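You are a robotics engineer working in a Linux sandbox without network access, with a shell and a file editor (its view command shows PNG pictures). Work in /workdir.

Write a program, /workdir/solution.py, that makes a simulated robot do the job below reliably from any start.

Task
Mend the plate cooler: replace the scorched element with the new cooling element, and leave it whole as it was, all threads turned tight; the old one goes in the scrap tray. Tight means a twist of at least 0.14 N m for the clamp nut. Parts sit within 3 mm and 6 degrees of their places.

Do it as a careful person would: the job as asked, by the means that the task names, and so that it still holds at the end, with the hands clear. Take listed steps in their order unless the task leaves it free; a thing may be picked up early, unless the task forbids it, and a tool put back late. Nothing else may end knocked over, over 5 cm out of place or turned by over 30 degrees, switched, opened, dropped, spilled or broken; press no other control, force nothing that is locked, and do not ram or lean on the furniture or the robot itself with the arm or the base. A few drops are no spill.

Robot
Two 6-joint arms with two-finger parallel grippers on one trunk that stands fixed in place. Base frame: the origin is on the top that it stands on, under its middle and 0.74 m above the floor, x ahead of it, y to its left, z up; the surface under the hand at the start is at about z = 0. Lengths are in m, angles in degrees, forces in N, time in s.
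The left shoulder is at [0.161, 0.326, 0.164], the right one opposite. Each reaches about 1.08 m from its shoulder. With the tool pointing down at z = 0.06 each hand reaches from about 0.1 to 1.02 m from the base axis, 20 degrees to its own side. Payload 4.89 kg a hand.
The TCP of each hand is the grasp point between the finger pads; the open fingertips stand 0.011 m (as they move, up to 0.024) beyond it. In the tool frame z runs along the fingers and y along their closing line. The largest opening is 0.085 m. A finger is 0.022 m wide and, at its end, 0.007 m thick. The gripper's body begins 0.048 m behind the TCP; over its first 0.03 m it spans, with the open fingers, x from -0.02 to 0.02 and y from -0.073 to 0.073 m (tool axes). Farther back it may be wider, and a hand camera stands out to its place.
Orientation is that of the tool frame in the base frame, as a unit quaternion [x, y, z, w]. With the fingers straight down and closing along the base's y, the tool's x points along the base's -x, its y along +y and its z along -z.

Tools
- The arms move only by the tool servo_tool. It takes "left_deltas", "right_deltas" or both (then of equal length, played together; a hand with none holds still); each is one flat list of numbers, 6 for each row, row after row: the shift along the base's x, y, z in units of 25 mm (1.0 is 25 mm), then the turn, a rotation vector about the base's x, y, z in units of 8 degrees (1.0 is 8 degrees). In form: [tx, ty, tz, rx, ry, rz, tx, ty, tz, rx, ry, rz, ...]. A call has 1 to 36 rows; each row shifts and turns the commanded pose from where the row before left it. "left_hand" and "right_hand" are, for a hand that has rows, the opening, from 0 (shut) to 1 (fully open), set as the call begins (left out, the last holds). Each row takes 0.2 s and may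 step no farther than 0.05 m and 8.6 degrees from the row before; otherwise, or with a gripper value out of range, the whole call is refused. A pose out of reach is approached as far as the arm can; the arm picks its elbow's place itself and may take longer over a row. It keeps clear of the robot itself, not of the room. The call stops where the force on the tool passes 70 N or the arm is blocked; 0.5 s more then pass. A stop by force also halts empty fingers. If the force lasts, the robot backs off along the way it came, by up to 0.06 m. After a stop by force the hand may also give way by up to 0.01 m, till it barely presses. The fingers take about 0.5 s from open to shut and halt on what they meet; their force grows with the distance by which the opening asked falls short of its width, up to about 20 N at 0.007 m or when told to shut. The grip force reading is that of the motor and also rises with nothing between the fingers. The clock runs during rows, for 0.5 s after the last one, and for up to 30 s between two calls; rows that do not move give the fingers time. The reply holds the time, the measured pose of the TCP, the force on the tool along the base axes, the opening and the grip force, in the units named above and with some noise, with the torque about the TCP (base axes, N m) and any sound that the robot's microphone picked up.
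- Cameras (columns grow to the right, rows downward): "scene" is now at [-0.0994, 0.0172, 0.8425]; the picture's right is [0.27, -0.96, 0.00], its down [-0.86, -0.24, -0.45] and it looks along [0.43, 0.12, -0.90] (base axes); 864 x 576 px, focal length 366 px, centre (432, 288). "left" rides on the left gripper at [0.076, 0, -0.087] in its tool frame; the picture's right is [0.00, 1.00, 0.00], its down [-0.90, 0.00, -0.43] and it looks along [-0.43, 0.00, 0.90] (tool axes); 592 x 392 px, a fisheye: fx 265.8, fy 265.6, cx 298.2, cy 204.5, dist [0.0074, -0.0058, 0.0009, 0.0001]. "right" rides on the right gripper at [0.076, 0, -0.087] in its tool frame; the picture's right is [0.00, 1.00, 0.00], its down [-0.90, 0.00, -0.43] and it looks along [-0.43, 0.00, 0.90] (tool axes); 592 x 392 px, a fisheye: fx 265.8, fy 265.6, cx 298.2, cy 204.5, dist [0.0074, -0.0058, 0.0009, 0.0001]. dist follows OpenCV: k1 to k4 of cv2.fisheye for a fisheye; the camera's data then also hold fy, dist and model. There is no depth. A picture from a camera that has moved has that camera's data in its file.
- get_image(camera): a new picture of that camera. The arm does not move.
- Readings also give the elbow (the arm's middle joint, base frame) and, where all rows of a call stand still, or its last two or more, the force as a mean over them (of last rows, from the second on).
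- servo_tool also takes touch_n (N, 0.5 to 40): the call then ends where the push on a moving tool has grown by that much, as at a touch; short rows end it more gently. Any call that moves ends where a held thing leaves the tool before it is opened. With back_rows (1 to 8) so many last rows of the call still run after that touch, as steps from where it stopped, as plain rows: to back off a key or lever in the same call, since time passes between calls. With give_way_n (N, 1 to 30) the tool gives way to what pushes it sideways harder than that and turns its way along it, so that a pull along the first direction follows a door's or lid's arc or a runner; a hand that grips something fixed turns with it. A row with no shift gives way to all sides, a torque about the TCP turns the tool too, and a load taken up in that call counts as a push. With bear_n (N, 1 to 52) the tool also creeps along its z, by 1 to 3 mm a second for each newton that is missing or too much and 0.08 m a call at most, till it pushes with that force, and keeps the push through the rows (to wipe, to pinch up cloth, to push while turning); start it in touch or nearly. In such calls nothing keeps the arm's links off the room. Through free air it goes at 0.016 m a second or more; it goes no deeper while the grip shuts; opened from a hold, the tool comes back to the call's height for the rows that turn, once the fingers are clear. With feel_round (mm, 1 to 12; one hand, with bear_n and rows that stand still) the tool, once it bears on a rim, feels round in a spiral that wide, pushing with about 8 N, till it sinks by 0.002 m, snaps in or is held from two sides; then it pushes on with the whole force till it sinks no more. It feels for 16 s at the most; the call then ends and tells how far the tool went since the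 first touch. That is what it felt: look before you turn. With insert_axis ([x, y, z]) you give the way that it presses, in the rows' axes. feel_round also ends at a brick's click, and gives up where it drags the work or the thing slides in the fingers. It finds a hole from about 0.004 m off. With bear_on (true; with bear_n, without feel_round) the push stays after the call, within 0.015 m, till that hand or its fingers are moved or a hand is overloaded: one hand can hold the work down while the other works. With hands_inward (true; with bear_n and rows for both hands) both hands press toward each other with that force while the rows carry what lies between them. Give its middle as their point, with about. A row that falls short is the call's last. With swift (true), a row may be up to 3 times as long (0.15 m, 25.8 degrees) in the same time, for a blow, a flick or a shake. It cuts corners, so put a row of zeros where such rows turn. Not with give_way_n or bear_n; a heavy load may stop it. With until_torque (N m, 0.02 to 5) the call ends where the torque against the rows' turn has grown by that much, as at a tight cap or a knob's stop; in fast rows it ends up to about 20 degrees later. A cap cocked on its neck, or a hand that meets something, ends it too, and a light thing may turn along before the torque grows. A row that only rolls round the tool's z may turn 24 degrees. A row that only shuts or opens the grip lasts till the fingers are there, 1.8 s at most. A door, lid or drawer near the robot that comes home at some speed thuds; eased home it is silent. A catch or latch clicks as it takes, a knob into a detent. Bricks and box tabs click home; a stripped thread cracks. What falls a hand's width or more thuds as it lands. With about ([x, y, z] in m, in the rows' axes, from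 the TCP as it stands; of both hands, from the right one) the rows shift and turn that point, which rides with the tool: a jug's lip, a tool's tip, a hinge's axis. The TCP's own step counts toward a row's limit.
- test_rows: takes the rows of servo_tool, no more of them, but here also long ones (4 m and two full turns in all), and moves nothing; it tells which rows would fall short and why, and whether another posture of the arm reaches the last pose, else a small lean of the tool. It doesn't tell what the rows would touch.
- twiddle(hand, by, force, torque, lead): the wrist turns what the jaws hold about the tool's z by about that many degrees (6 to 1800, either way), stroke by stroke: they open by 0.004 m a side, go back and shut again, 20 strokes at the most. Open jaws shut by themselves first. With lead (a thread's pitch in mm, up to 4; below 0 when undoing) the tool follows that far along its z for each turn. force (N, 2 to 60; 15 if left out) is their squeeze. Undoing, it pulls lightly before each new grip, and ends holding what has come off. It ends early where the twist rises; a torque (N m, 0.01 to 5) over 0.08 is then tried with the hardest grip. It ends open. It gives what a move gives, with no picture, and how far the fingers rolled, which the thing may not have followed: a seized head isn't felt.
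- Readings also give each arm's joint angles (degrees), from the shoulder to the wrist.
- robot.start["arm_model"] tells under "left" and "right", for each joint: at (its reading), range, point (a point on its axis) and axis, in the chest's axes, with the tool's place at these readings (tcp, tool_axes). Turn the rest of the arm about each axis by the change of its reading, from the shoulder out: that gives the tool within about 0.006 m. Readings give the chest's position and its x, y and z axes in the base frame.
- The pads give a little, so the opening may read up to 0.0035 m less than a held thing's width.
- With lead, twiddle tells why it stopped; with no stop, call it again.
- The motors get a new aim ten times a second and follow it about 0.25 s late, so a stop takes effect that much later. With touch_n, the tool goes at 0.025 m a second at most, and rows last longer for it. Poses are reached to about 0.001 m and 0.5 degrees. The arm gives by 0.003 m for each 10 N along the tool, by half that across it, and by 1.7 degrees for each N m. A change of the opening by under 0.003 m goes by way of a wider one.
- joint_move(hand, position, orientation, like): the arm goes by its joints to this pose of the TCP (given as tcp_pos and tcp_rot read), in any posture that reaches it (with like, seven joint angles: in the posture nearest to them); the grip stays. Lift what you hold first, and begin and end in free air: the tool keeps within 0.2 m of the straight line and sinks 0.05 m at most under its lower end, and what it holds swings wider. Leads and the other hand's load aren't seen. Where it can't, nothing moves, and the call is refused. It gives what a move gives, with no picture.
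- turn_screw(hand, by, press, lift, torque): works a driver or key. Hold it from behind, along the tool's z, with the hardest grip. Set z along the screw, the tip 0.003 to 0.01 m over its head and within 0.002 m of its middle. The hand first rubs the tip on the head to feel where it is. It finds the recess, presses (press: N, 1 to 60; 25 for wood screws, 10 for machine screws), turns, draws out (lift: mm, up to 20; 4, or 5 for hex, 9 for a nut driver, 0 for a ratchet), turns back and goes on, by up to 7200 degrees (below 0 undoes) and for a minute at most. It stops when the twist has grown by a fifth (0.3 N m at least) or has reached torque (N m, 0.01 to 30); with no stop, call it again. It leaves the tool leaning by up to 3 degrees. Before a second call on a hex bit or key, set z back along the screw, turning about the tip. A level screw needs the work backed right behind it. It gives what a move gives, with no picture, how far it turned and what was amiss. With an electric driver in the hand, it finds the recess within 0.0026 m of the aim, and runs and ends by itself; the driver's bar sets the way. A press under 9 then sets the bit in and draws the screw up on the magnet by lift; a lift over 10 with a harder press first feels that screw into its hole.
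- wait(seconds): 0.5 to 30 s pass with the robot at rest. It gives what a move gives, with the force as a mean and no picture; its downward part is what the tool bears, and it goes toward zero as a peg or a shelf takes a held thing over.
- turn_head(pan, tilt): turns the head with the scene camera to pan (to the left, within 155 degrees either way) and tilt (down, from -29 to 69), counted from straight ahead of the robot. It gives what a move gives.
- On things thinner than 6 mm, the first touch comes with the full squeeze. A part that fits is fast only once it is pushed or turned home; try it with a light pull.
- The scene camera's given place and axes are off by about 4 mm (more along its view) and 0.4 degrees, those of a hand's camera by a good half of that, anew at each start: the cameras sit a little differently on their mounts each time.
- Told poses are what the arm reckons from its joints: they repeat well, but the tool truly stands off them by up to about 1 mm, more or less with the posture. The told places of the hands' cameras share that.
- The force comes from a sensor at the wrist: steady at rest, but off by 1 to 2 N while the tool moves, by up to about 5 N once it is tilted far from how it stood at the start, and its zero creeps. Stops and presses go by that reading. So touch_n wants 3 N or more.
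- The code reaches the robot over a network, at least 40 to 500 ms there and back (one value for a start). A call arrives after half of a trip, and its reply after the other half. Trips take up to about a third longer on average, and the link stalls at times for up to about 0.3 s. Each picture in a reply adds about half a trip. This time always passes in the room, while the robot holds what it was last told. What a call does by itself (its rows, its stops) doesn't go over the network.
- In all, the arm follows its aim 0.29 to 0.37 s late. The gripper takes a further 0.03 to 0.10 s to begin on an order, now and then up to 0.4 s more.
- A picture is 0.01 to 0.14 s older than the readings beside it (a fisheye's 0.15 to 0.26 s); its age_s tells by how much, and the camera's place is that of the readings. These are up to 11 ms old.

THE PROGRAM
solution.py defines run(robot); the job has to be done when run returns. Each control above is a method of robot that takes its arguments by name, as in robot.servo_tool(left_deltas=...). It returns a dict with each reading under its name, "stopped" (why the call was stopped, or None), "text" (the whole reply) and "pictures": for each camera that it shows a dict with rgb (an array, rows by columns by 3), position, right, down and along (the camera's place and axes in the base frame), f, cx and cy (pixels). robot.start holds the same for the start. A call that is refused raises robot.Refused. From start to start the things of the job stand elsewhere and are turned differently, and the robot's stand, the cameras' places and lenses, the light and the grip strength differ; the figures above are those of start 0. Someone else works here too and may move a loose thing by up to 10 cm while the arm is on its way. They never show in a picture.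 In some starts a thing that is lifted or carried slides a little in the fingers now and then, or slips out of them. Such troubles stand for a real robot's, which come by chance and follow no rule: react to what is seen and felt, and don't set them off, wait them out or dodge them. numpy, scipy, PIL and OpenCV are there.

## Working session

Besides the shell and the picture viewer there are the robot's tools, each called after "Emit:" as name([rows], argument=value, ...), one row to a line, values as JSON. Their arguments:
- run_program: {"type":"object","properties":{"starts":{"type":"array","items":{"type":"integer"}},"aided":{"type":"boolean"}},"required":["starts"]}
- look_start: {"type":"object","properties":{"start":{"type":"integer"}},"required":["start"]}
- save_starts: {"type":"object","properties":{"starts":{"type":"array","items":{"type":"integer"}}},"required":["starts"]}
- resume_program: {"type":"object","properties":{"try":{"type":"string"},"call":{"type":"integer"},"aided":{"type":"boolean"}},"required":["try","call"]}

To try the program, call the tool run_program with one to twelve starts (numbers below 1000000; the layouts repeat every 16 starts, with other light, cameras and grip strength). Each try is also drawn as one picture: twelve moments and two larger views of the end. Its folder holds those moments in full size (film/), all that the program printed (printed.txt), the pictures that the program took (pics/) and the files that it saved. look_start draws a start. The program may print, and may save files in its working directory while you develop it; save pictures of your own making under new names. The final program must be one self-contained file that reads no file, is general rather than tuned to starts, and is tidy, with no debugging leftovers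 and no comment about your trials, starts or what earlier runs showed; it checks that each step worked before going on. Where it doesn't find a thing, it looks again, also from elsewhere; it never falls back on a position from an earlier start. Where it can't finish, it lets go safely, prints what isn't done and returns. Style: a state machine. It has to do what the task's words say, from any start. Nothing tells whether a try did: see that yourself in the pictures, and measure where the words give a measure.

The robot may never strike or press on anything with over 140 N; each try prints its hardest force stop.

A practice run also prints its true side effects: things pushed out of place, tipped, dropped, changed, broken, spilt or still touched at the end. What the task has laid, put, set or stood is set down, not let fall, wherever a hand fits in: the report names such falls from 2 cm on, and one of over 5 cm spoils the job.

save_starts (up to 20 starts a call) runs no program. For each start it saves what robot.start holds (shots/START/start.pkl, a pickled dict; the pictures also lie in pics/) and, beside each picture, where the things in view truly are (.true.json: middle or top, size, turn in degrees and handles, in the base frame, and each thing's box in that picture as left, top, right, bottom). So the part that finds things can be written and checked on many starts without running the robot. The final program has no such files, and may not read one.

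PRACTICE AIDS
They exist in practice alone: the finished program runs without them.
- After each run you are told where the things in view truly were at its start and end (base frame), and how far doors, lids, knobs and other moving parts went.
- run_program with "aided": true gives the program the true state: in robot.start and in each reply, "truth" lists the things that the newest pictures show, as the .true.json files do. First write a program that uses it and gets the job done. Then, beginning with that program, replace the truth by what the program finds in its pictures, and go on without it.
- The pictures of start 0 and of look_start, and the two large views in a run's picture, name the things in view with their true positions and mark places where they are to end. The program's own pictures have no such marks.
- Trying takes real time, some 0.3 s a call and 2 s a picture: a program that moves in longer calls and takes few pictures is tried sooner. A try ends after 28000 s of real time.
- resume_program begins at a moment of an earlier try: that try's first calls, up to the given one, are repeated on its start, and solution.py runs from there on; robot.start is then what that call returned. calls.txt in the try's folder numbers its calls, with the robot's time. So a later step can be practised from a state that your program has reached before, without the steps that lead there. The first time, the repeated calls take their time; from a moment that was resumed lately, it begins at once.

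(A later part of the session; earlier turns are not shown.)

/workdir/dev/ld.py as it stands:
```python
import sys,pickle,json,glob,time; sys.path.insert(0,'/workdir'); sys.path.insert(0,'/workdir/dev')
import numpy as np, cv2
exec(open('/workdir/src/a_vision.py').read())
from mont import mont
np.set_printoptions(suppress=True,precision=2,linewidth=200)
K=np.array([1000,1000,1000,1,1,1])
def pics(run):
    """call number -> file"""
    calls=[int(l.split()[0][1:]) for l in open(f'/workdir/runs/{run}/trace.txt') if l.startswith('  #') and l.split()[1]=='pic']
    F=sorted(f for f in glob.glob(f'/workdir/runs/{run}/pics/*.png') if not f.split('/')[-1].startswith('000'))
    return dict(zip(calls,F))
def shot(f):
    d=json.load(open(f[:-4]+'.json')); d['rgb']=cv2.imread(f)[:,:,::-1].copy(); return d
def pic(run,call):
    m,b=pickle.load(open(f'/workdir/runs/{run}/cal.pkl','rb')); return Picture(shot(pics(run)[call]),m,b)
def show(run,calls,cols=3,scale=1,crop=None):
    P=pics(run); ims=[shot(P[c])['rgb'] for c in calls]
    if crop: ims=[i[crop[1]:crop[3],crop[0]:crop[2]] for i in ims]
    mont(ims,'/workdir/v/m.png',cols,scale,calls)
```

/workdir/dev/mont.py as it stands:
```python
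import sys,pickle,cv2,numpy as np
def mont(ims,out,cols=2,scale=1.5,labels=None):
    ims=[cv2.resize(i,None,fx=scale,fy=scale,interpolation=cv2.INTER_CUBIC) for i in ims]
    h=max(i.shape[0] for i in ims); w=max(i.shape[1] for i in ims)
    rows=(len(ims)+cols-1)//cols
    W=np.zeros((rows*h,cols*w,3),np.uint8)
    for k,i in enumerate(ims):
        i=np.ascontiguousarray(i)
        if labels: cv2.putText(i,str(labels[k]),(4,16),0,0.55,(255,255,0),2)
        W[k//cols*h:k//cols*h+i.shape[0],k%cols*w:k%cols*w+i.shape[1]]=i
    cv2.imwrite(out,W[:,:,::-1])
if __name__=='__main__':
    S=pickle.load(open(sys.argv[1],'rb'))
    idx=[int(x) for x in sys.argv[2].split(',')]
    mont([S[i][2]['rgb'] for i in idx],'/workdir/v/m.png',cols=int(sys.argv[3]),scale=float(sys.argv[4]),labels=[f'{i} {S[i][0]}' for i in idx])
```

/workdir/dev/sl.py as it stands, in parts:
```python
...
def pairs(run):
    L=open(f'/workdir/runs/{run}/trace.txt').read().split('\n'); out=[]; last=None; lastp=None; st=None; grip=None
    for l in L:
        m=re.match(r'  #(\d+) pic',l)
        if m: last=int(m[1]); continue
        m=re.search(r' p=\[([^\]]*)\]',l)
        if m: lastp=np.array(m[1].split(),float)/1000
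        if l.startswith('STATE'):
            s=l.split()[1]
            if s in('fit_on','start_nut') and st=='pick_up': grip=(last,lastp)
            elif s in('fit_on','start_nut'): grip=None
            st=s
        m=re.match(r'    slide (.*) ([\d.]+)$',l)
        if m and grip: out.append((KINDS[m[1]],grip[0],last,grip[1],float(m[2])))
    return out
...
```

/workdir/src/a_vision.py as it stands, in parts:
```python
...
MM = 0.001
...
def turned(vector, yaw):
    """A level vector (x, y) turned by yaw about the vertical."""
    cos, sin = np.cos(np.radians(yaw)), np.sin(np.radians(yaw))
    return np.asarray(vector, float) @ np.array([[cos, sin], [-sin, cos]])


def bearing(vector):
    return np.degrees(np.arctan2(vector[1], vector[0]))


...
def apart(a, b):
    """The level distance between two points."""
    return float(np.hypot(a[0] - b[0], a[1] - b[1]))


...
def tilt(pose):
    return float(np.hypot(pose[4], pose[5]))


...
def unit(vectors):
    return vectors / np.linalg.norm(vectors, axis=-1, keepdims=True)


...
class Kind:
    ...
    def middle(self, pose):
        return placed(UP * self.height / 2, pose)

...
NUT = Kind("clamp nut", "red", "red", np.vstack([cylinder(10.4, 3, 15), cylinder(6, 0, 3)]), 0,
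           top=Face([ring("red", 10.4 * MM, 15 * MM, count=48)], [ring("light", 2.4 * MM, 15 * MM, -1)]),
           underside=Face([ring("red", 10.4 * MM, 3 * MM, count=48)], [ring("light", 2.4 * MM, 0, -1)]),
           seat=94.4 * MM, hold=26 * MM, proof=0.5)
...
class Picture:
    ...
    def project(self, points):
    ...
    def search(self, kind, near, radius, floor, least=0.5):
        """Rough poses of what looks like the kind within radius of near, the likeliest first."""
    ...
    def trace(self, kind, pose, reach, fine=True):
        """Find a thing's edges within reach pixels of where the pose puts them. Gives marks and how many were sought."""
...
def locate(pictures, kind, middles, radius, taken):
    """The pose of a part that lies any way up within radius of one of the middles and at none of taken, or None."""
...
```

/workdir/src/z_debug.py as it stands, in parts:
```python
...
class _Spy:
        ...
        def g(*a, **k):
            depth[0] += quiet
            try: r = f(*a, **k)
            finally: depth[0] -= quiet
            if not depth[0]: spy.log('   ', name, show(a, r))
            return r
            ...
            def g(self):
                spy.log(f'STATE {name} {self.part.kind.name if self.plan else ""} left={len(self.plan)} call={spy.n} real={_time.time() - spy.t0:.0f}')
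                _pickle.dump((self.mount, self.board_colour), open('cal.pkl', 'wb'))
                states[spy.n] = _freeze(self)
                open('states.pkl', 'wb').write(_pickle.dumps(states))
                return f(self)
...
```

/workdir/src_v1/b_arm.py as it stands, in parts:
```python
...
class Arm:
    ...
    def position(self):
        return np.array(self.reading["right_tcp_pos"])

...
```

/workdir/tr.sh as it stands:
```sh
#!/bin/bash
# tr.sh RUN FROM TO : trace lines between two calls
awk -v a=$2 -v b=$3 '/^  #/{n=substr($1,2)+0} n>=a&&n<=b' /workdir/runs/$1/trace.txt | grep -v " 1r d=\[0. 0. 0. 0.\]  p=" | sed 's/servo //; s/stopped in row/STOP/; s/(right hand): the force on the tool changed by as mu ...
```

```bash
cd /workdir && grep -h "slide " runs/01[67]*/trace.txt | awk '{v=$NF; $NF=""; a[$0]=a[$0]" "v} END{for(k in a) print k, a[k]}'; ./tr.sh 017_start108 256 300 220
```

```text
slide collar   0.13 0.02 0.15 0.05 0.29 0.22 0.01 0.04 0.20 0.36 0.07 0.04 0.10 0.08 0.14 0.04 0.12 0.00 0.14 0.05 0.18 0.10 0.14 0.02
slide heat sink   0.00 0.07 0.10 0.03 0.26 0.12 0.10 0.06 0.04 0.06 3.19 0.09 0.06
slide clamp nut   0.11 0.09 0.02 0.04 0.02 0.28 0.15 0.17 0.10 0.23 0.06 0.04 0.23 0.32 3.10 0.08 0.19 0.07 0.11 1.62 0.17 0.22 0.21 4.25 0.02 0.23 0.09
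slide guard   0.06 0.05 0.04 0.03 0.09 0.09 0.06 0.05 0.05 0.05 0.06 0.06 0.09
slide fan   0.09 0.07 0.09 0.08 0.09 0.09 0.09 0.11 0.09 0.11 0.04 0.08 0.11
slide new element   0.09 0.12 0.06 0.22 0.45 0.10 0.07 0.10 0.37 0.25 0.11 0.06
 #256 pic squarefan:[423,300,21],-90.0,0
 fit plate [301.06, 171.69, 11.4, -0.04, 0.0, 0.0] 1.00
 #257 t=494 3r d=[-76. 0.2 -0. 0.1] {'h': 0.84} p=[301. 172. 158.6] [0 0 0] F=[-0.4, -0.6, 0.1] Tz=0.03 w=71.9 g=0.1 
 #258 t=496 4r d=[0.1 -0.1 -68.6 -0.2] p=[301.2 172.1 89.9] [0 0 0] F=[-0.3, 0.1, 0.9] Tz=0.03 w=71.9 g=0.1 
 #259 t=498 6r d=[0. -0.1 -28. -0.2] {'touch_n': 6.0} p=[301.3 172. 62.5] [0 0 0] F=[-1.2, -0.6, 0.9] Tz=0.05 w=71.9 g=0.0 
 #260 t=500 1r d=[0. 0. 0. 0.] {'h': 0.0} p=[301.3 171.8 62.5] [0 0 0] F=[0.0, -3.3, 1.3] Tz=0.06 w=58.7 g=20.7 
 #262 pic 
 #263 t=504 20r d=[-0. -0.1 96.3 0.1] {'touch_n': 3.5} p=[300.6 171.5 92.5] [0 0 0] F=[-0.5, -0.5, -0.4] Tz=0.05 w=58.7 g=20.8 STOP 9 
 #264 t=506 5r d=[0. 0. 0. 0.] {'give_way_n': 1.5} p=[300.6 171.5 92.6] [0 0 0] F=[-0.6, -0.6, -0.4] Tz=0.05 w=58.7 g=20.4 
 #265 t=508 14r d=[0. 0. 65.8 0. ] {'touch_n': 3.5} p=[301.1 171.5 99. ] [0 0 0] F=[-0.8, -0.7, -0.4] Tz=0.04 w=58.7 g=20.8 STOP 4 
 #266 t=510 5r d=[0. 0. 0. 0.] {'give_way_n': 1.5} p=[301.1 171.5 99. ] [0 0 0] F=[-0.1, -0.4, 0.1] Tz=0.03 w=58.7 g=20.7 
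 #267 t=511 12r d=[0. 0. 59.4 0. ] {'touch_n': 3.5} p=[300.9 171.4 101.2] [0 0 0] F=[0.0, -0.2, -0.3] Tz=0.07 w=58.7 g=20.6 STOP 3 
 #268 t=514 5r d=[0. 0. 0. 0.] {'give_way_n': 1.5} p=[301. 171.4 101.3] [0 0 0] F=[0.2, -0.5, -0.6] Tz=0.07 w=58.7 g=21.0 
 #269 t=515 12r d=[0. 0. 57.1 0. ] {'touch_n': 3.5} p=[300.7 171.4 104.7] [0 0 0] F=[-0.4, -0.6, -0.6] Tz=0.04 w=58.7 g=21.0 STOP 3 
 #270 t=517 5r d=[0. 0. 0. 0.] {'give_way_n': 1.5} p=[301.5 171.4 104.5] [0 0 0] F=[-1.0, -1.9, -0.4] Tz=0.04 w=58.7 g=20.9 
 #271 t=518 1r d=[0. 0. 0. 0.] {'h': 0.84} p=[301.2 172.4 104.4] [0 0 0] F=[-0.5, 0.1, 0.6] Tz=0.04 w=71.5 g=0.1 
PRINT Trying again: the heat sink is caught on the cooler.
STATE search heat sink left=10 call=271 real=679
 #272 t=521 6r d=[0.1 -0.4 78.9 0. ] p=[300.8 171.1 183.7] [0 0 0] F=[-0.7, -0.5, -0.2] Tz=0.02 w=71.5 g=0.1 
 #273 t=523 4r d=[66. -69.5 47.9 0.1] {'h': 0.0} p=[367.4 101.7 231.7] [0 0 0] F=[-0.7, 0.1, 0.3] Tz=0.02 w=0.0 g=17.4 
 #275 pic heatsink:[301,170,54],-90.0,0
 #276 t=526 4r d=[-65.1 70.1 -0.3 0.1] {'h': 0.0} p=[301.7 171.4 231.1] [0 0 0] F=[-0.4, -0.2, 0.0] Tz=0.04 w=0.0 g=17.0 
 #278 pic 
 #279 t=530 4r d=[65.2 70.3 0.1 0.1] {'h': 0.0} p=[367. 241.8 231.2] [0 0 0] F=[-0.9, -0.3, 0.2] Tz=0.03 w=0.0 g=17.4 
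 #281 pic 
 #282 t=534 3r d=[30.1 -70. 0. 0.1] {'h': 0.0} p=[396.9 172.5 231. ] [0 0 0] F=[-0.5, 0.3, -0.1] Tz=0.02 w=0.0 g=17.6 
 #284 pic 
 locate heat sink line [301.2, 171.7, 34.4]..[301.2, 171.7, 124.4] r=0.022 -> None
 #285 t=547 4r d=[-95.9 -0.5 -47.9 -0.2] {'h': 0.0} p=[301.2 171.8 183.1] [0 0 0] F=[-0.3, -0.3, 0.3] Tz=0.05 w=0.0 g=16.9 
 #286 t=554 36r d=[0. -0. -106.4 0.1] {'touch_n': 3.0} p=[301.3 171.9 89.4] [0 0 0] F=[0.0, -0.1, 1.4] Tz=0.03 w=0.0 g=11.1 STOP 34 
 probe 21.4
STATE pick_up heat sink left=10 call=286 real=713
 best_grasp [301.2, 171.7, 62.3, 0.0, 0.0, 0.0] pitch 0->0 snug True cost 0.0
 #287 t=557 7r d=[0. -0. 94. 0.] p=[301.1 171.8 183.1] [0 0 0] F=[-0.1, -0.2, 0.6] Tz=0.02 w=0.0 g=17.0 
 #288 t=558 1r d=[0.1 -0. 0.1 0.1] {'h': 1.0} p=[301.2 171.7 182.7] [0 0 0] F=[-0.3, -0.1, 0.2] Tz=0.02 w=85.1 g=0.0 
 #290 t=567 31r d=[0. 0. -92.6 0.1] {'touch_n': 5.0} p=[301. 172. 89.9] [0 0 0] F=[-0.2, -0.3, 0.7] Tz=0.02 w=85.1 g=0.0 
 #291 t=569 6r d=[0.1 -0.1 -27.8 0.1] {'touch_n': 6.0} p=[301.2 171.6 62.7] [0 0 0] F=[-0.6, 0.2, 0.5] Tz=0.03 w=85.1 g=0.0 
 #292 t=571 1r d=[0. 0. 0. 0.] {'h': 0.0} p=[301.3 171.5 63. ] [0 0 0] F=[0.3, -0.3, 1.1] Tz=0.02 w=59.2 g=20.4 
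 #293 t=574 25r d=[0. 0.1 120.9 0.1] {'touch_n': 3.5} p=[300.9 171.3 105.4] [0 0 0] F=[0.4, -0.6, -1.3] Tz=0.01 w=59.2 g=20.5 STOP 11 
 #294 t=576 5r d=[0. 0. 0. 0.] {'give_way_n': 1.5} p=[300.9 171.3 105.4] [0 0 0] F=[-0.1, -0.8, -0.8] Tz=0.02 w=59.2 g=20.2 
 #295 t=581 16r d=[0. 0. 78. 0.] {'touch_n': 3.5} p=[301. 171.6 184.4] [0 0 0] F=[0.0, -0.2, -0.4] Tz=0.01 w=59.2 g=20.9 
STATE lay_aside heat sink left=10 call=295 real=728
 best_grasp [390.6, -54.4, 31.9, 0.0, 0.0, 0.0] pitch 0->0 snug True cost 0.0
 best_grasp [390.6, -54.4, 31.9, 90.0, 0.0, 0.0] pitch 0->0 snug True cost 0.5
 best_grasp [390.6, -54.4, 31.9, 0.0, 0.0, -0.0] pitch 0->0 snug True cost 0.0
 best_grasp [390.6, -54.4, 31.9, -90.0, 0.0, -0.0] pitch 0->0 snug True cost 0.5
 #296 t=584 9r d=[89.7 -225.8 -0.4 -0.2] p=[390.9 -54.6 184.2] [0 0 0] F=[0.0, -0.3, -0.2] Tz=0.03 w=59.2 g=20.5 
 #297 t=586 7r d=[-0.1 0.1 -121.1 0.1] p=[391.5 -54.1 62.9] [0 0 0] F=[-0.2, -0.2, 0.2] Tz=0.05 w=59.2 g=20.9 
 #298 t=590 16r d=[-0.4 -0.1 -45.1 0.1] {'touch_n': 3.0} p=[391.4 -54.1 32.6] [0 0 0] F=[-0.2, 0.1, 1.1] Tz=0.03 w=59.2 g=21.1 STOP 13 
 #299 t=591 1r d=[0. 0. 0. 0.] {'h': 0.85} p=[391.4 -54.1 32.5] [0 0 0] F=[-0.3, -0.6, 0.6] Tz=0.03 w=72.8 g=0.0 
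STATE search heat sink left=10 call=299 real=741
 #300 t=594 11r d=[-0.4 -0.1 150.8 0.1] p=[391.2 -54. 183.4] [0 0 0] F=[-1.1, 0.2, -0.4] Tz=0.02 w=72.8 g=0.0 
```

```bash
cd /workdir && cat > rec.sh <<'E'
#!/bin/bash
# rec.sh RUN : the recovery episodes in short
python - "$@" <<'P'
import sys,re
for run in sys.argv[1:]:
    print('=====',run); on=False; last=''
    for l in open(f'/workdir/runs/{run}/trace.txt'):
        l=l.rstrip()
        if l.startswith('PRINT Trying') or l.startswith('PRINT Stop'): on=True; print(l[6:].replace('Trying again: the ','~')[:110]); continue
        if l.startswith('PRINT') and re.search(r': (aside|fitted|tray)$',l):
            if on: print('  ok',l[6:])
            on=False
        if not on: continue
        if l.startswith('STATE'): w=l.split(); last=w[1]; print(' ',w[1],w[-2].replace('call=','#'),end=':\n' if 0 else '\n') if w[1]!='x' else 0
        elif ' locate ' in l: print('     loc',l.split('r=')[1][:5],l.split('->')[1][:100] if 'None' in l else l.split('mid')[1])
        elif 'best_grasp' in l and last=='pick_up': print('     ',l.strip()[11:].replace(', ',','))
        elif ' probe ' in l: print('     ',l.strip())
        elif ' pic ' in l and len(l.split())>2 and last=='search': print('      T',' '.join(l.split()[2:])[:150])
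P
E
chmod +x rec.sh; ./rec.sh 017_start108 017_start101 | cut -c1-130
```

```text
===== 017_start108
~heat sink is caught on the cooler.
  search #271
      T heatsink:[301,170,54],-90.0,0
     loc 0.022  None
      probe 21.4
  pick_up #286
      [301.2,171.7,62.3,0.0,0.0,0.0] pitch 0->0 snug True cost 0.0
  lay_aside #295
  search #299
      T heatsink:[391,-54,23],-90.0,0 scorchedelement:[301,171,39],-90.0,0
     loc 0.022  [391.1, -53.3, 24.4] tilt 1
  ok heat sink: aside
~fingers did not meet the heat sink.
  search #378
      T heatsink:[462,-28,23],-89.0,0
     loc 0.022  [461.9, -27.3, 24.3] tilt 1
  pick_up #394
      [461.9,-27.3,31.9,1.1,0.0,0.0] pitch 0->0 snug True cost 10.2
  fit_on #405
      probe 0.3
  ok heat sink: fitted
~collar has slipped out of the fingers.
  search #487
      T studcollar:[350,271,17],-88.0,0
     loc 0.05   None
     loc 0.022  [350.4, 271.3, 16.7] tilt 0
  pick_up #515
      [350.4,271.3,36.9,0.0,0.0,0.0] pitch 0->0 snug True cost 0.0
  fit_on #526
  ok collar: fitted
~clamp nut has slipped out of the fingers.
  search #578
      T clampnut:[378,73,19],-56.0,180
     loc 0.05   None
     loc 0.022  [378.5, 73.7, 18.0] tilt 180
  pick_up #606
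      [367.1,75.5,38.5,-9.4,-5.7,-34.5] pitch -35->55 snug False cost 13.5
~fingers did not meet the clamp nut.
  search #614
      T coolingelement:[299,171,39],-90.0,0 heatsink:[299,172,54],-90.0,0 squarefan:[299,171,76],-90.0,0 filterguard:[299,172,90],
     loc 0.022  [385.7, 73.9, 16.8] tilt 180
  pick_up #630
      [374.9,69.8,37.4,20.5,12.3,-32.8] pitch -35->55 snug False cost 13.6
  lay_aside #636
  search #641
      T clampnut:[441,-80,21],-180.0,90
     loc 0.022  [441.1, -79.4, 21.1] tilt 90
  pick_up #657
      [440.9,-67.9,38.7,-89.2,-35.0,-0.5] pitch -35->55 snug False cost 13.9
  lay_aside #663
  search #668
      T clampnut:[442,-78,19],158.0,0
     loc 0.022  [442.7, -77.8, 17.9] tilt 0
  pick_up #684
      [442.7,-77.8,37.4,0.0,0.0,0.0] pitch 0->0 snug True cost 0.0
  start_nut #695
~clamp nut has slid in the fingers.
  lay_aside #700
  search #705
      T clampnut:[369,46,19],157.0,0
     loc 0.022  [369.6, 46.1, 20.2] tilt 180
  pick_up #721
      [358.1,45.9,40.7,1.3,0.8,-35.0] pitch -35->55 snug False cost 13.5
  lay_aside #727
  search #732
      T clampnut:[442,-77,21],-1.0,90
     loc 0.022  [441.7, -77.0, 21.4] tilt 90
  pick_up #748
      [441.6,-88.5,39.0,89.4,35.0,-0.4] pitch -35->55 snug False cost 13.9
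  lay_aside #754
  search #759
      T clampnut:[441,-79,19],-113.0,0
     loc 0.022  [440.8, -78.6, 18.2] tilt 0
  pick_up #775
      [440.8,-78.6,37.4,0.0,0.0,0.0] pitch 0->0 snug True cost 0.0
  start_nut #786
  run_down #796
      probe -0.3
  ok clamp nut: fitted
===== 017_start101
~collar has slipped out of the fingers.
  search #411
      T studcollar:[312,244,17],-73.0,0
     loc 0.022  [312.5, 244.1, 17.2] tilt 0
  pick_up #427
      [312.5,244.1,37.3,0.0,0.0,0.0] pitch 0->0 snug True cost 0.0
  fit_on #438
  ok collar: fitted
~clamp nut has slipped out of the fingers.
  search #488
      T clampnut:[326,113,19],-39.0,0
     loc 0.05   None
     loc 0.022  [326.6, 112.3, 18.1] tilt 0
  pick_up #516
      [326.6,112.3,36.6,180.0,0.0,0.0] pitch 0->0 snug True cost 0.9
  lay_aside #523
  search #527
      T clampnut:[320,-7,19],141.0,0
     loc 0.022  [320.5, -7.7, 19.9] tilt 180
  pick_up #543
      [312.4,-15.9,40.4,45.0,24.7,-24.8] pitch -35->55 snug False cost 13.7
  lay_aside #549
  search #554
      T clampnut:[389,-130,21],1.0,90
     loc 0.022  [389.7, -130.2, 21.1] tilt 90
  pick_up #570
      [390.1,-141.8,38.8,91.8,35.0,1.1] pitch -35->55 snug False cost 14.0
  lay_aside #576
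  search #581
      T clampnut:[391,-130,19],-157.0,0
     loc 0.022  [391.7, -130.0, 17.8] tilt 0
  pick_up #597
      [391.7,-130.0,37.8,0.0,0.0,0.0] pitch 0->0 snug True cost 0.0
  start_nut #608
  run_down #618
      probe -0.3
  ok clamp nut: fitted
```

```bash
cd /workdir && cat dev/dr.py dev/loc2.py | head -70; ./tr.sh 017_start108 594 636 200 | grep -v "^ fit"
```

```text
from ld import *
KINDS={k.name:k for k in (NUT,COLLAR,GUARD,FAN,SINK,NEW_ELEMENT,OLD_ELEMENT)}
D=[]
for f in sorted(glob.glob('/workdir/runs/014_*/drops.pkl')):
    m,b,data=pickle.load(open(f,'rb'))
    for d in data:
        if d['truth'] is None: continue
        d['P']=[Picture(s,m,b) for s,_ in d['shots']]; d['run']=f.split('/')[-2][-2:]; d['K']=KINDS[d['kind']]; d['c']=np.array(d['truth']['centre']); D.append(d)
def crop(d,v,size=160,zoom=None):
    p=d['P'][v]; u=p.project(d['c']); r=int(np.linalg.norm(p.project(d['c']+[0,d['K'].half*1.5+.012,0])-u))
    im=cv2.getRectSubPix(d['shots'][v][0]['rgb'],(2*r,2*r),(float(u[0]),float(u[1])))
    return cv2.resize(im,(size,size),interpolation=cv2.INTER_CUBIC)
from dr import *
import os
os.environ['OMP_NUM_THREADS']='1'; cv2.setNumThreads(1)
def others(d):
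    T=[]
    c=d['cooler']
    for j,(n,place,pose) in enumerate(d['parts']):
        k=KINDS[n]
        if k.half!=d['K'].half or k.height!=d['K'].height: continue
        if place=='fitted': T.append(k.middle(pose_at(c[:2]+(0 if k.symmetry else (2*(j%2)-1)*0.025),c[2]+k.seat)))
        elif place=='aside' and pose is not None: T.append(k.middle(pose))
    return T
if __name__=='__main__':
  rng=np.random.default_rng(0); par=int(sys.argv[1])
  for i,d in enumerate(D):
    if i%2!=par: continue
    k=d['K']; t0=time.time(); c=d['c']+rng.uniform(-.012,.012,3)
    f=locate(d['P'][1:],k,[np.array([*c[:2],z]) for z in np.arange(0.002,0.125,0.01)],0.03,others(d))
    t1=time.time()-t0
    e=(k.middle(f.pose)-d['c'])*1000; tl=tilt(f.pose); tt=d['truth']['tilt']
    if k.two_faced: tl=min(tl,180-tl); tt=min(tt,180-tt)
    ok=np.linalg.norm(e)<3.5 and abs(tl-tt)<8
    cov=[p.cover(k,f.pose) for p in d['P'][1:]]
    s=f"{i} {k.name[:9]} {'OK ' if ok else 'BAD'} tilt {tl:.0f}/{tt} z={d['c'][2]*1000:.0f} sup {f.support:.2f} sc {f.score:.0f} cov {np.median(cov):.2f} t={t1:.0f}"
    g=len(sys.argv)>2 and locate(d['P'][1:],k,[np.array([*c[:2],z]) for z in np.arange(0.002,0.125,0.01)],0.06,others(d)+[d['c']+[0,0,dz] for dz in (-.02,-.01,0,.01,.02)])
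    if g: s+=f" | garbage d={np.linalg.norm(k.middle(g.pose)-d['c'])*1000:.0f} tilt {tilt(g.pose):.0f} sup {g.support:.2f} sc {g.score:.0f} cov {np.median([p.cover(k,g.pose) for p in d['P'][1:]]):.2f}"
    print(s,flush=True)
 #594 pic 
 sightings clamp nut [[321.4, 299.5, 18.9], [378.1, 74.3, 18.9]]
 #595 t=1115 7r d=[69.8 -189.7 -48. 0. ] {'h': 0.0} p=[443. 6.4 183.5] [0 0 0] F=[-1.5, -0.2, 0.1] Tz=0.06 w=0.0 g=16.5 
 #597 pic 
 #598 t=1118 4r d=[-65.2 69.9 -0.1 0. ] {'h': 0.0} p=[377.5 76.2 183.8] [0 0 0] F=[-1.2, 0.0, -0.1] Tz=0.08 w=0.0 g=16.9 
 #600 pic 
 #601 t=1122 4r d=[65. 70.3 -0.3 0. ] {'h': 0.0} p=[442.3 147.8 183. ] [0 0 0] F=[-1.2, -0.1, 0.6] Tz=0.06 w=0.0 g=16.8 
 #603 pic 
 #604 t=1126 3r d=[30.3 -70.6 0.3 0. ] {'h': 0.0} p=[472.3 76.7 183.1] [0 0 0] F=[-0.9, 0.0, -0.2] Tz=0.05 w=0.0 g=17.0 
 #606 pic 
 locate clamp nut line [379.2, 72.5, 14.4]..[350.6, 117.0, 124.4] r=0.022 -> [378.5, 73.7, 25.5, 14.5, 171.7, 54.2] mid [378.5, 73.7, 18.0] tilt 180
STATE pick_up clamp nut left=2 call=606 real=1338
 best_grasp [367.1, 75.5, 38.5, -9.4, -5.7, -34.5] pitch -35->55 snug False cost 13.5
 #607 t=1132 6r d=[-105.5 -1.1 0.2 -8.9] {'h': 0.4} p=[366.8 74.9 184. ] [-9 -5 -34] F=[-1.9, -0.5, 0.1] Tz=0.18 w=34.1 g=0.1 
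 #609 t=1142 36r d=[0.1 0.4 -105.7 -0. ] {'touch_n': 5.0} p=[367.3 75. 79.1] [-9 -6 -34] F=[-1.6, -0.2, 1.1] Tz=0.17 w=34.1 g=0.0 
 #610 t=1144 7r d=[-0.1 0.3 -21. -0. ] {'touch_n': 5.0} p=[367.4 75.5 58.1] [-9 -6 -34] F=[-1.8, -0.5, 0.8] Tz=0.18 w=34.1 g=0.0 
 #611 t=1146 4r d=[-0.1 0. -19.2 -0. ] {'touch_n': 6.0} p=[368.3 75.2 45.8] [-10 -5 -34] F=[-0.6, -1.0, 1.8] Tz=0.1 w=34.1 g=0.0 STOP 4 
 #612 t=1147 1r d=[-0. 0. 1. -0.] p=[367.6 75.1 47.1] [-9 -6 -34] F=[-0.5, -0.6, 1.1] Tz=0.08 w=34.1 g=0.1 
 #613 t=1149 1r d=[0. 0. 0. 0.] {'h': 0.0} p=[367.4 75.8 46.8] [-10 -6 -34] F=[-1.6, -0.3, 1.2] Tz=0.18 w=0.0 g=17.1 
 #614 t=1150 1r d=[0. 0. 0. 0.] {'h': 0.4} p=[367.4 75.9 46.9] [-10 -6 -34] F=[-1.5, -0.2, 0.7] Tz=0.15 w=34.1 g=0.1 
PRINT Trying again: the fingers did not meet the clamp nut.
STATE search clamp nut left=2 call=614 real=1369
 #615 t=1153 10r d=[-0.3 -0.1 136.5 0.1] p=[367.2 76. 184.2] [-9 -6 -35] F=[-1.9, -0.1, 0.6] Tz=0.17 w=34.1 g=0.0 
 #616 t=1155 6r d=[57.3 -2.1 47.7 8.9] {'h': 0.0} p=[424.7 73.2 232. ] [0 0 0] F=[-0.8, 0.1, -0.1] Tz=0.06 w=0.0 g=17.0 
 #618 pic coolingelement:[299,171,39],-90.0,0 heatsink:[299,172,54],-90.0,0 squarefan:[299,171,76],-90.0,0 filterguard:[299,172,90],-90.0,0 studcollar:[324,196,100],-87.0,0 studcollar:[274,146,100],-5
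 sightings clamp nut [[385.5, 73.7, 18.9], [321.0, 300.2, 18.9]]
 #619 t=1159 3r d=[26.3 -69.7 -48.3 -0.1] {'h': 0.0} p=[451.5 4. 183.1] [0 0 0] F=[-1.6, -0.3, 0.0] Tz=0.08 w=0.0 g=17.6 
 #621 pic 
 #622 t=1163 4r d=[-65.3 69.7 0.2 -0.1] {'h': 0.0} p=[385.7 74.3 183.9] [0 0 0] F=[-1.3, -0.4, 0.0] Tz=0.06 w=0.0 g=16.9 
 #624 pic 
 #625 t=1166 4r d=[64.9 69.7 -0.4 -0.1] {'h': 0.0} p=[450.9 143.6 183.2] [0 0 0] F=[-1.4, -0.1, 0.3] Tz=0.07 w=0.0 g=17.2 
 #627 pic 
 #628 t=1170 3r d=[30.1 -69.8 0.1 -0.1] {'h': 0.0} p=[481.1 73.3 183.1] [0 0 0] F=[-1.4, -0.6, 0.0] Tz=0.07 w=0.0 g=17.3 
 #630 pic 
 locate clamp nut line [386.0, 73.7, 14.4]..[373.5, 73.1, 124.4] r=0.022 -> [385.7, 73.9, 24.3, 7.9, 178.8, 21.1] mid [385.7, 73.9, 16.8] tilt 180
STATE pick_up clamp nut left=2 call=630 real=1398
 best_grasp [374.9, 69.8, 37.4, 20.5, 12.3, -32.8] pitch -35->55 snug False cost 13.6
 #631 t=1176 7r d=[-105.8 -3.6 0.2 19.2] {'h': 0.4} p=[375.5 69.6 183.6] [20 12 -33] F=[-1.6, -0.8, -0.6] Tz=0.15 w=34.1 g=0.1 
 #633 t=1186 36r d=[-0.2 0.1 -106.5 0. ] {'touch_n': 5.0} p=[375.1 69.8 75.6] [20 12 -33] F=[-1.8, -0.5, -0.6] Tz=0.14 w=34.1 g=0.1 
 #634 t=1188 7r d=[-0.1 0. -20.1 0. ] {'touch_n': 5.0} p=[375. 69.5 55.5] [20 12 -33] F=[-2.1, -0.5, -0.4] Tz=0.09 w=34.1 g=0.0 
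 #635 t=1190 4r d=[-0. 0.1 -18.6 0.1] {'touch_n': 6.0} p=[375. 69.5 36.2] [20 12 -33] F=[-2.2, -0.3, -0.1] Tz=0.06 w=34.1 g=0.1 
 #636 t=1191 1r d=[0. 0. 0. 0.] {'h': 0.0} p=[374.9 69.6 37. ] [20 12 -33] F=[-2.1, -0.7, 1.6] Tz=0.09 w=20.5 g=20.7 
STATE lay_aside clamp nut left=2 call=636 real=1418
 best_grasp [430.0, -78.4, 39.4, 0.1, 0.1, -35.0] pitch -35->55 snug False cost 13.5
 best_grasp [441.6, -89.9, 39.4, 90.1, 35.0, 0.1] pitch -35->55 snug False cost 14.0
 best_grasp [458.9, -78.4, 36.3, 0.1, -0.1, 55.0] pitch 55->-35 snug False cost 787.8
 best_grasp [441.5, -66.9, 39.4, -89.9, -35.0, -0.1] pitch -35->55 snug False cost 13.9
```

```bash
cd /workdir/dev && cat > t1.py <<'P'
from ld import *
ims=[];lab=[]
def add(run,calls,c):
    for call in calls:
        p=pic(run,call); u=p.project(np.array(c)/1000); r=int(np.linalg.norm(p.project(np.array(c)/1000+[0,.02,0])-u))
        im=cv2.getRectSubPix(shot(pics(run)[call])['rgb'],(2*r,2*r),(float(u[0]),float(u[1]))); ims.append(cv2.resize(im,(200,200),interpolation=cv2.INTER_CUBIC)); lab.append(call)
r='017_start108'; P=pics(r)
add(r,[597,600,603,606,630],(378,73,19))
add(r,[c for c in P if 709<c<=721]+[721],(369,46,19))
add(r,[c for c in P if 672<c<=690],(442,-78,19))
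r='017_start101'; P=pics(r)
add(r,[c for c in P if 531<c<=543]+[543],(320,-7,19))
add(r,[c for c in P if 585<c<=603],(391,-130,19))
mont(ims,'/workdir/v/m.png',5,1,lab)
P
python t1.py
```

```text
(no output)
```

View /workdir/v/m.png

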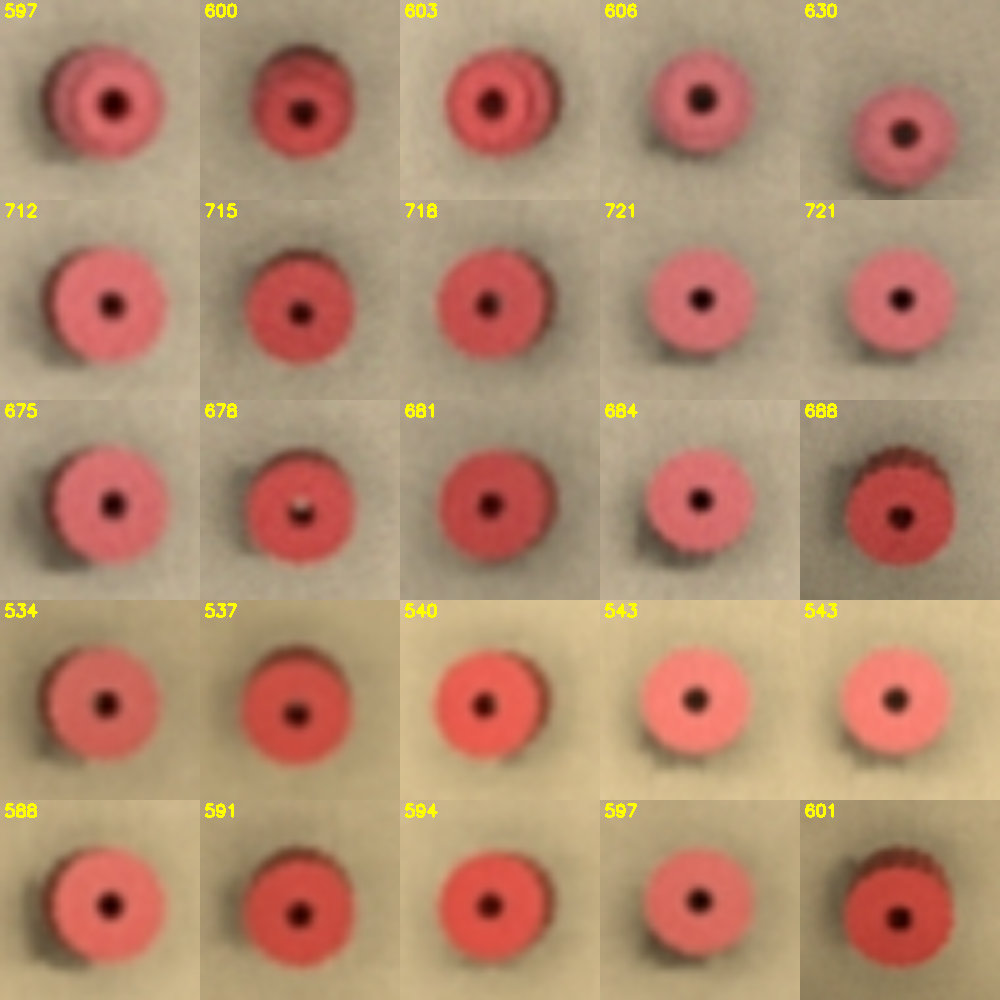

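```bash
cd /workdir/dev && cat > t2.py <<'P'
from dr import *
def dip(p,mid,rad=6.3):
    top=mid+[0,0,.0075]; way=unit((p.position-top)*[1,1,0]); b=bearing(way)
    def ringv(a0,a1): return np.array([map_coordinates(p.rgb.sum(2),p.project(top+[[*turned((r*MM,0),b+a),0] for a in np.linspace(a0,a1,12)]).T[::-1],order=1).mean() for r in np.arange(4.5,8.6,.5)])
    v=ringv(-50,50); w=ringv(130,230)
    return v[2:-2].min()/w[2:-2].mean(), np.degrees(np.arctan2(apart(p.position,top),p.position[2]-top[2]))
def rep(name,P,mid): print(name,[f'{d:.2f}@{a:.0f}' for d,a in (dip(p,mid) for p in P)])
for d in D:
    if d['K'] is NUT and not 20<d['truth']['tilt']<160:
        pose=locate(d['P'][1:],NUT,[d['c']],0.02,[])
        if pose is not None: rep(f"{d['run']} true {d['truth']['tilt']} fit {tilt(pose):.0f}",d['P'][1:],NUT.middle(pose))
r='017_start108'; g=lambda cs:[pic(r,c) for c in cs]
rep('flip',g([597,600,603,606]),np.array([378.5,73.7,18.0])/1e3); rep('flip',g([621,624,627,630]),np.array([385.7,73.9,16.8])/1e3)
rep('up',g([712,715,718,721]),np.array([369.6,46.1,20.2])/1e3); rep('up',g([675,678,681,684,688]),np.array([442.7,-77.8,17.9])/1e3)
r='017_start101'
rep('up',g([534,537,540,543]),np.array([320.5,-7.7,19.9])/1e3); rep('up',g([588,591,594,597,601]),np.array([391.7,-130,17.8])/1e3)
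P
python t2.py
```

```text
30 true 0 fit 0 ['1.03@18', '1.09@22', '1.06@18', '0.98@9']
30 true 0 fit 0 ['1.00@18', '1.08@22', '1.03@16', '0.99@8']
31 true 0 fit 0 ['1.03@18', '1.06@23', '1.07@17', '0.96@6']
31 true 0 fit 0 ['1.03@18', '1.10@23', '1.07@17', '0.96@6']
31 true 0 fit 0 ['1.03@17', '1.10@23', '1.09@17', '0.96@6']
32 true 0 fit 0 ['1.04@18', '1.08@23', '1.07@18', '0.98@7']
32 true 0 fit 0 ['1.03@18', '1.07@23', '1.06@18', '0.97@7']
34 true 0 fit 0 ['1.00@17', '1.10@21', '1.04@17', '1.00@7']
34 true 0 fit 0 ['1.03@17', '1.12@22', '1.09@18', '0.97@7']
34 true 0 fit 0 ['1.02@17', '1.11@22', '1.08@17', '0.98@8']
34 true 0 fit 0 ['1.02@17', '1.08@21', '1.01@17', '0.98@8']
36 true 0 fit 180 ['0.94@18', '1.08@22', '1.16@17', '0.96@7']
37 true 180 fit 180 ['0.81@17', '0.83@21', '0.89@17', '0.89@8']
flip ['0.80@16', '0.86@17', '0.87@17', '0.90@5']
flip ['0.79@16', '0.85@16', '0.90@16', '0.88@5']
up ['1.01@17', '1.05@16', '1.02@16', '0.97@5']
up ['1.00@16', '1.02@16', '1.03@16', '0.95@5', '1.05@23']
up ['1.01@15', '1.02@17', '1.03@16', '0.98@4']
up ['0.99@16', '1.01@17', '1.02@16', '0.97@4', '1.06@24']
```

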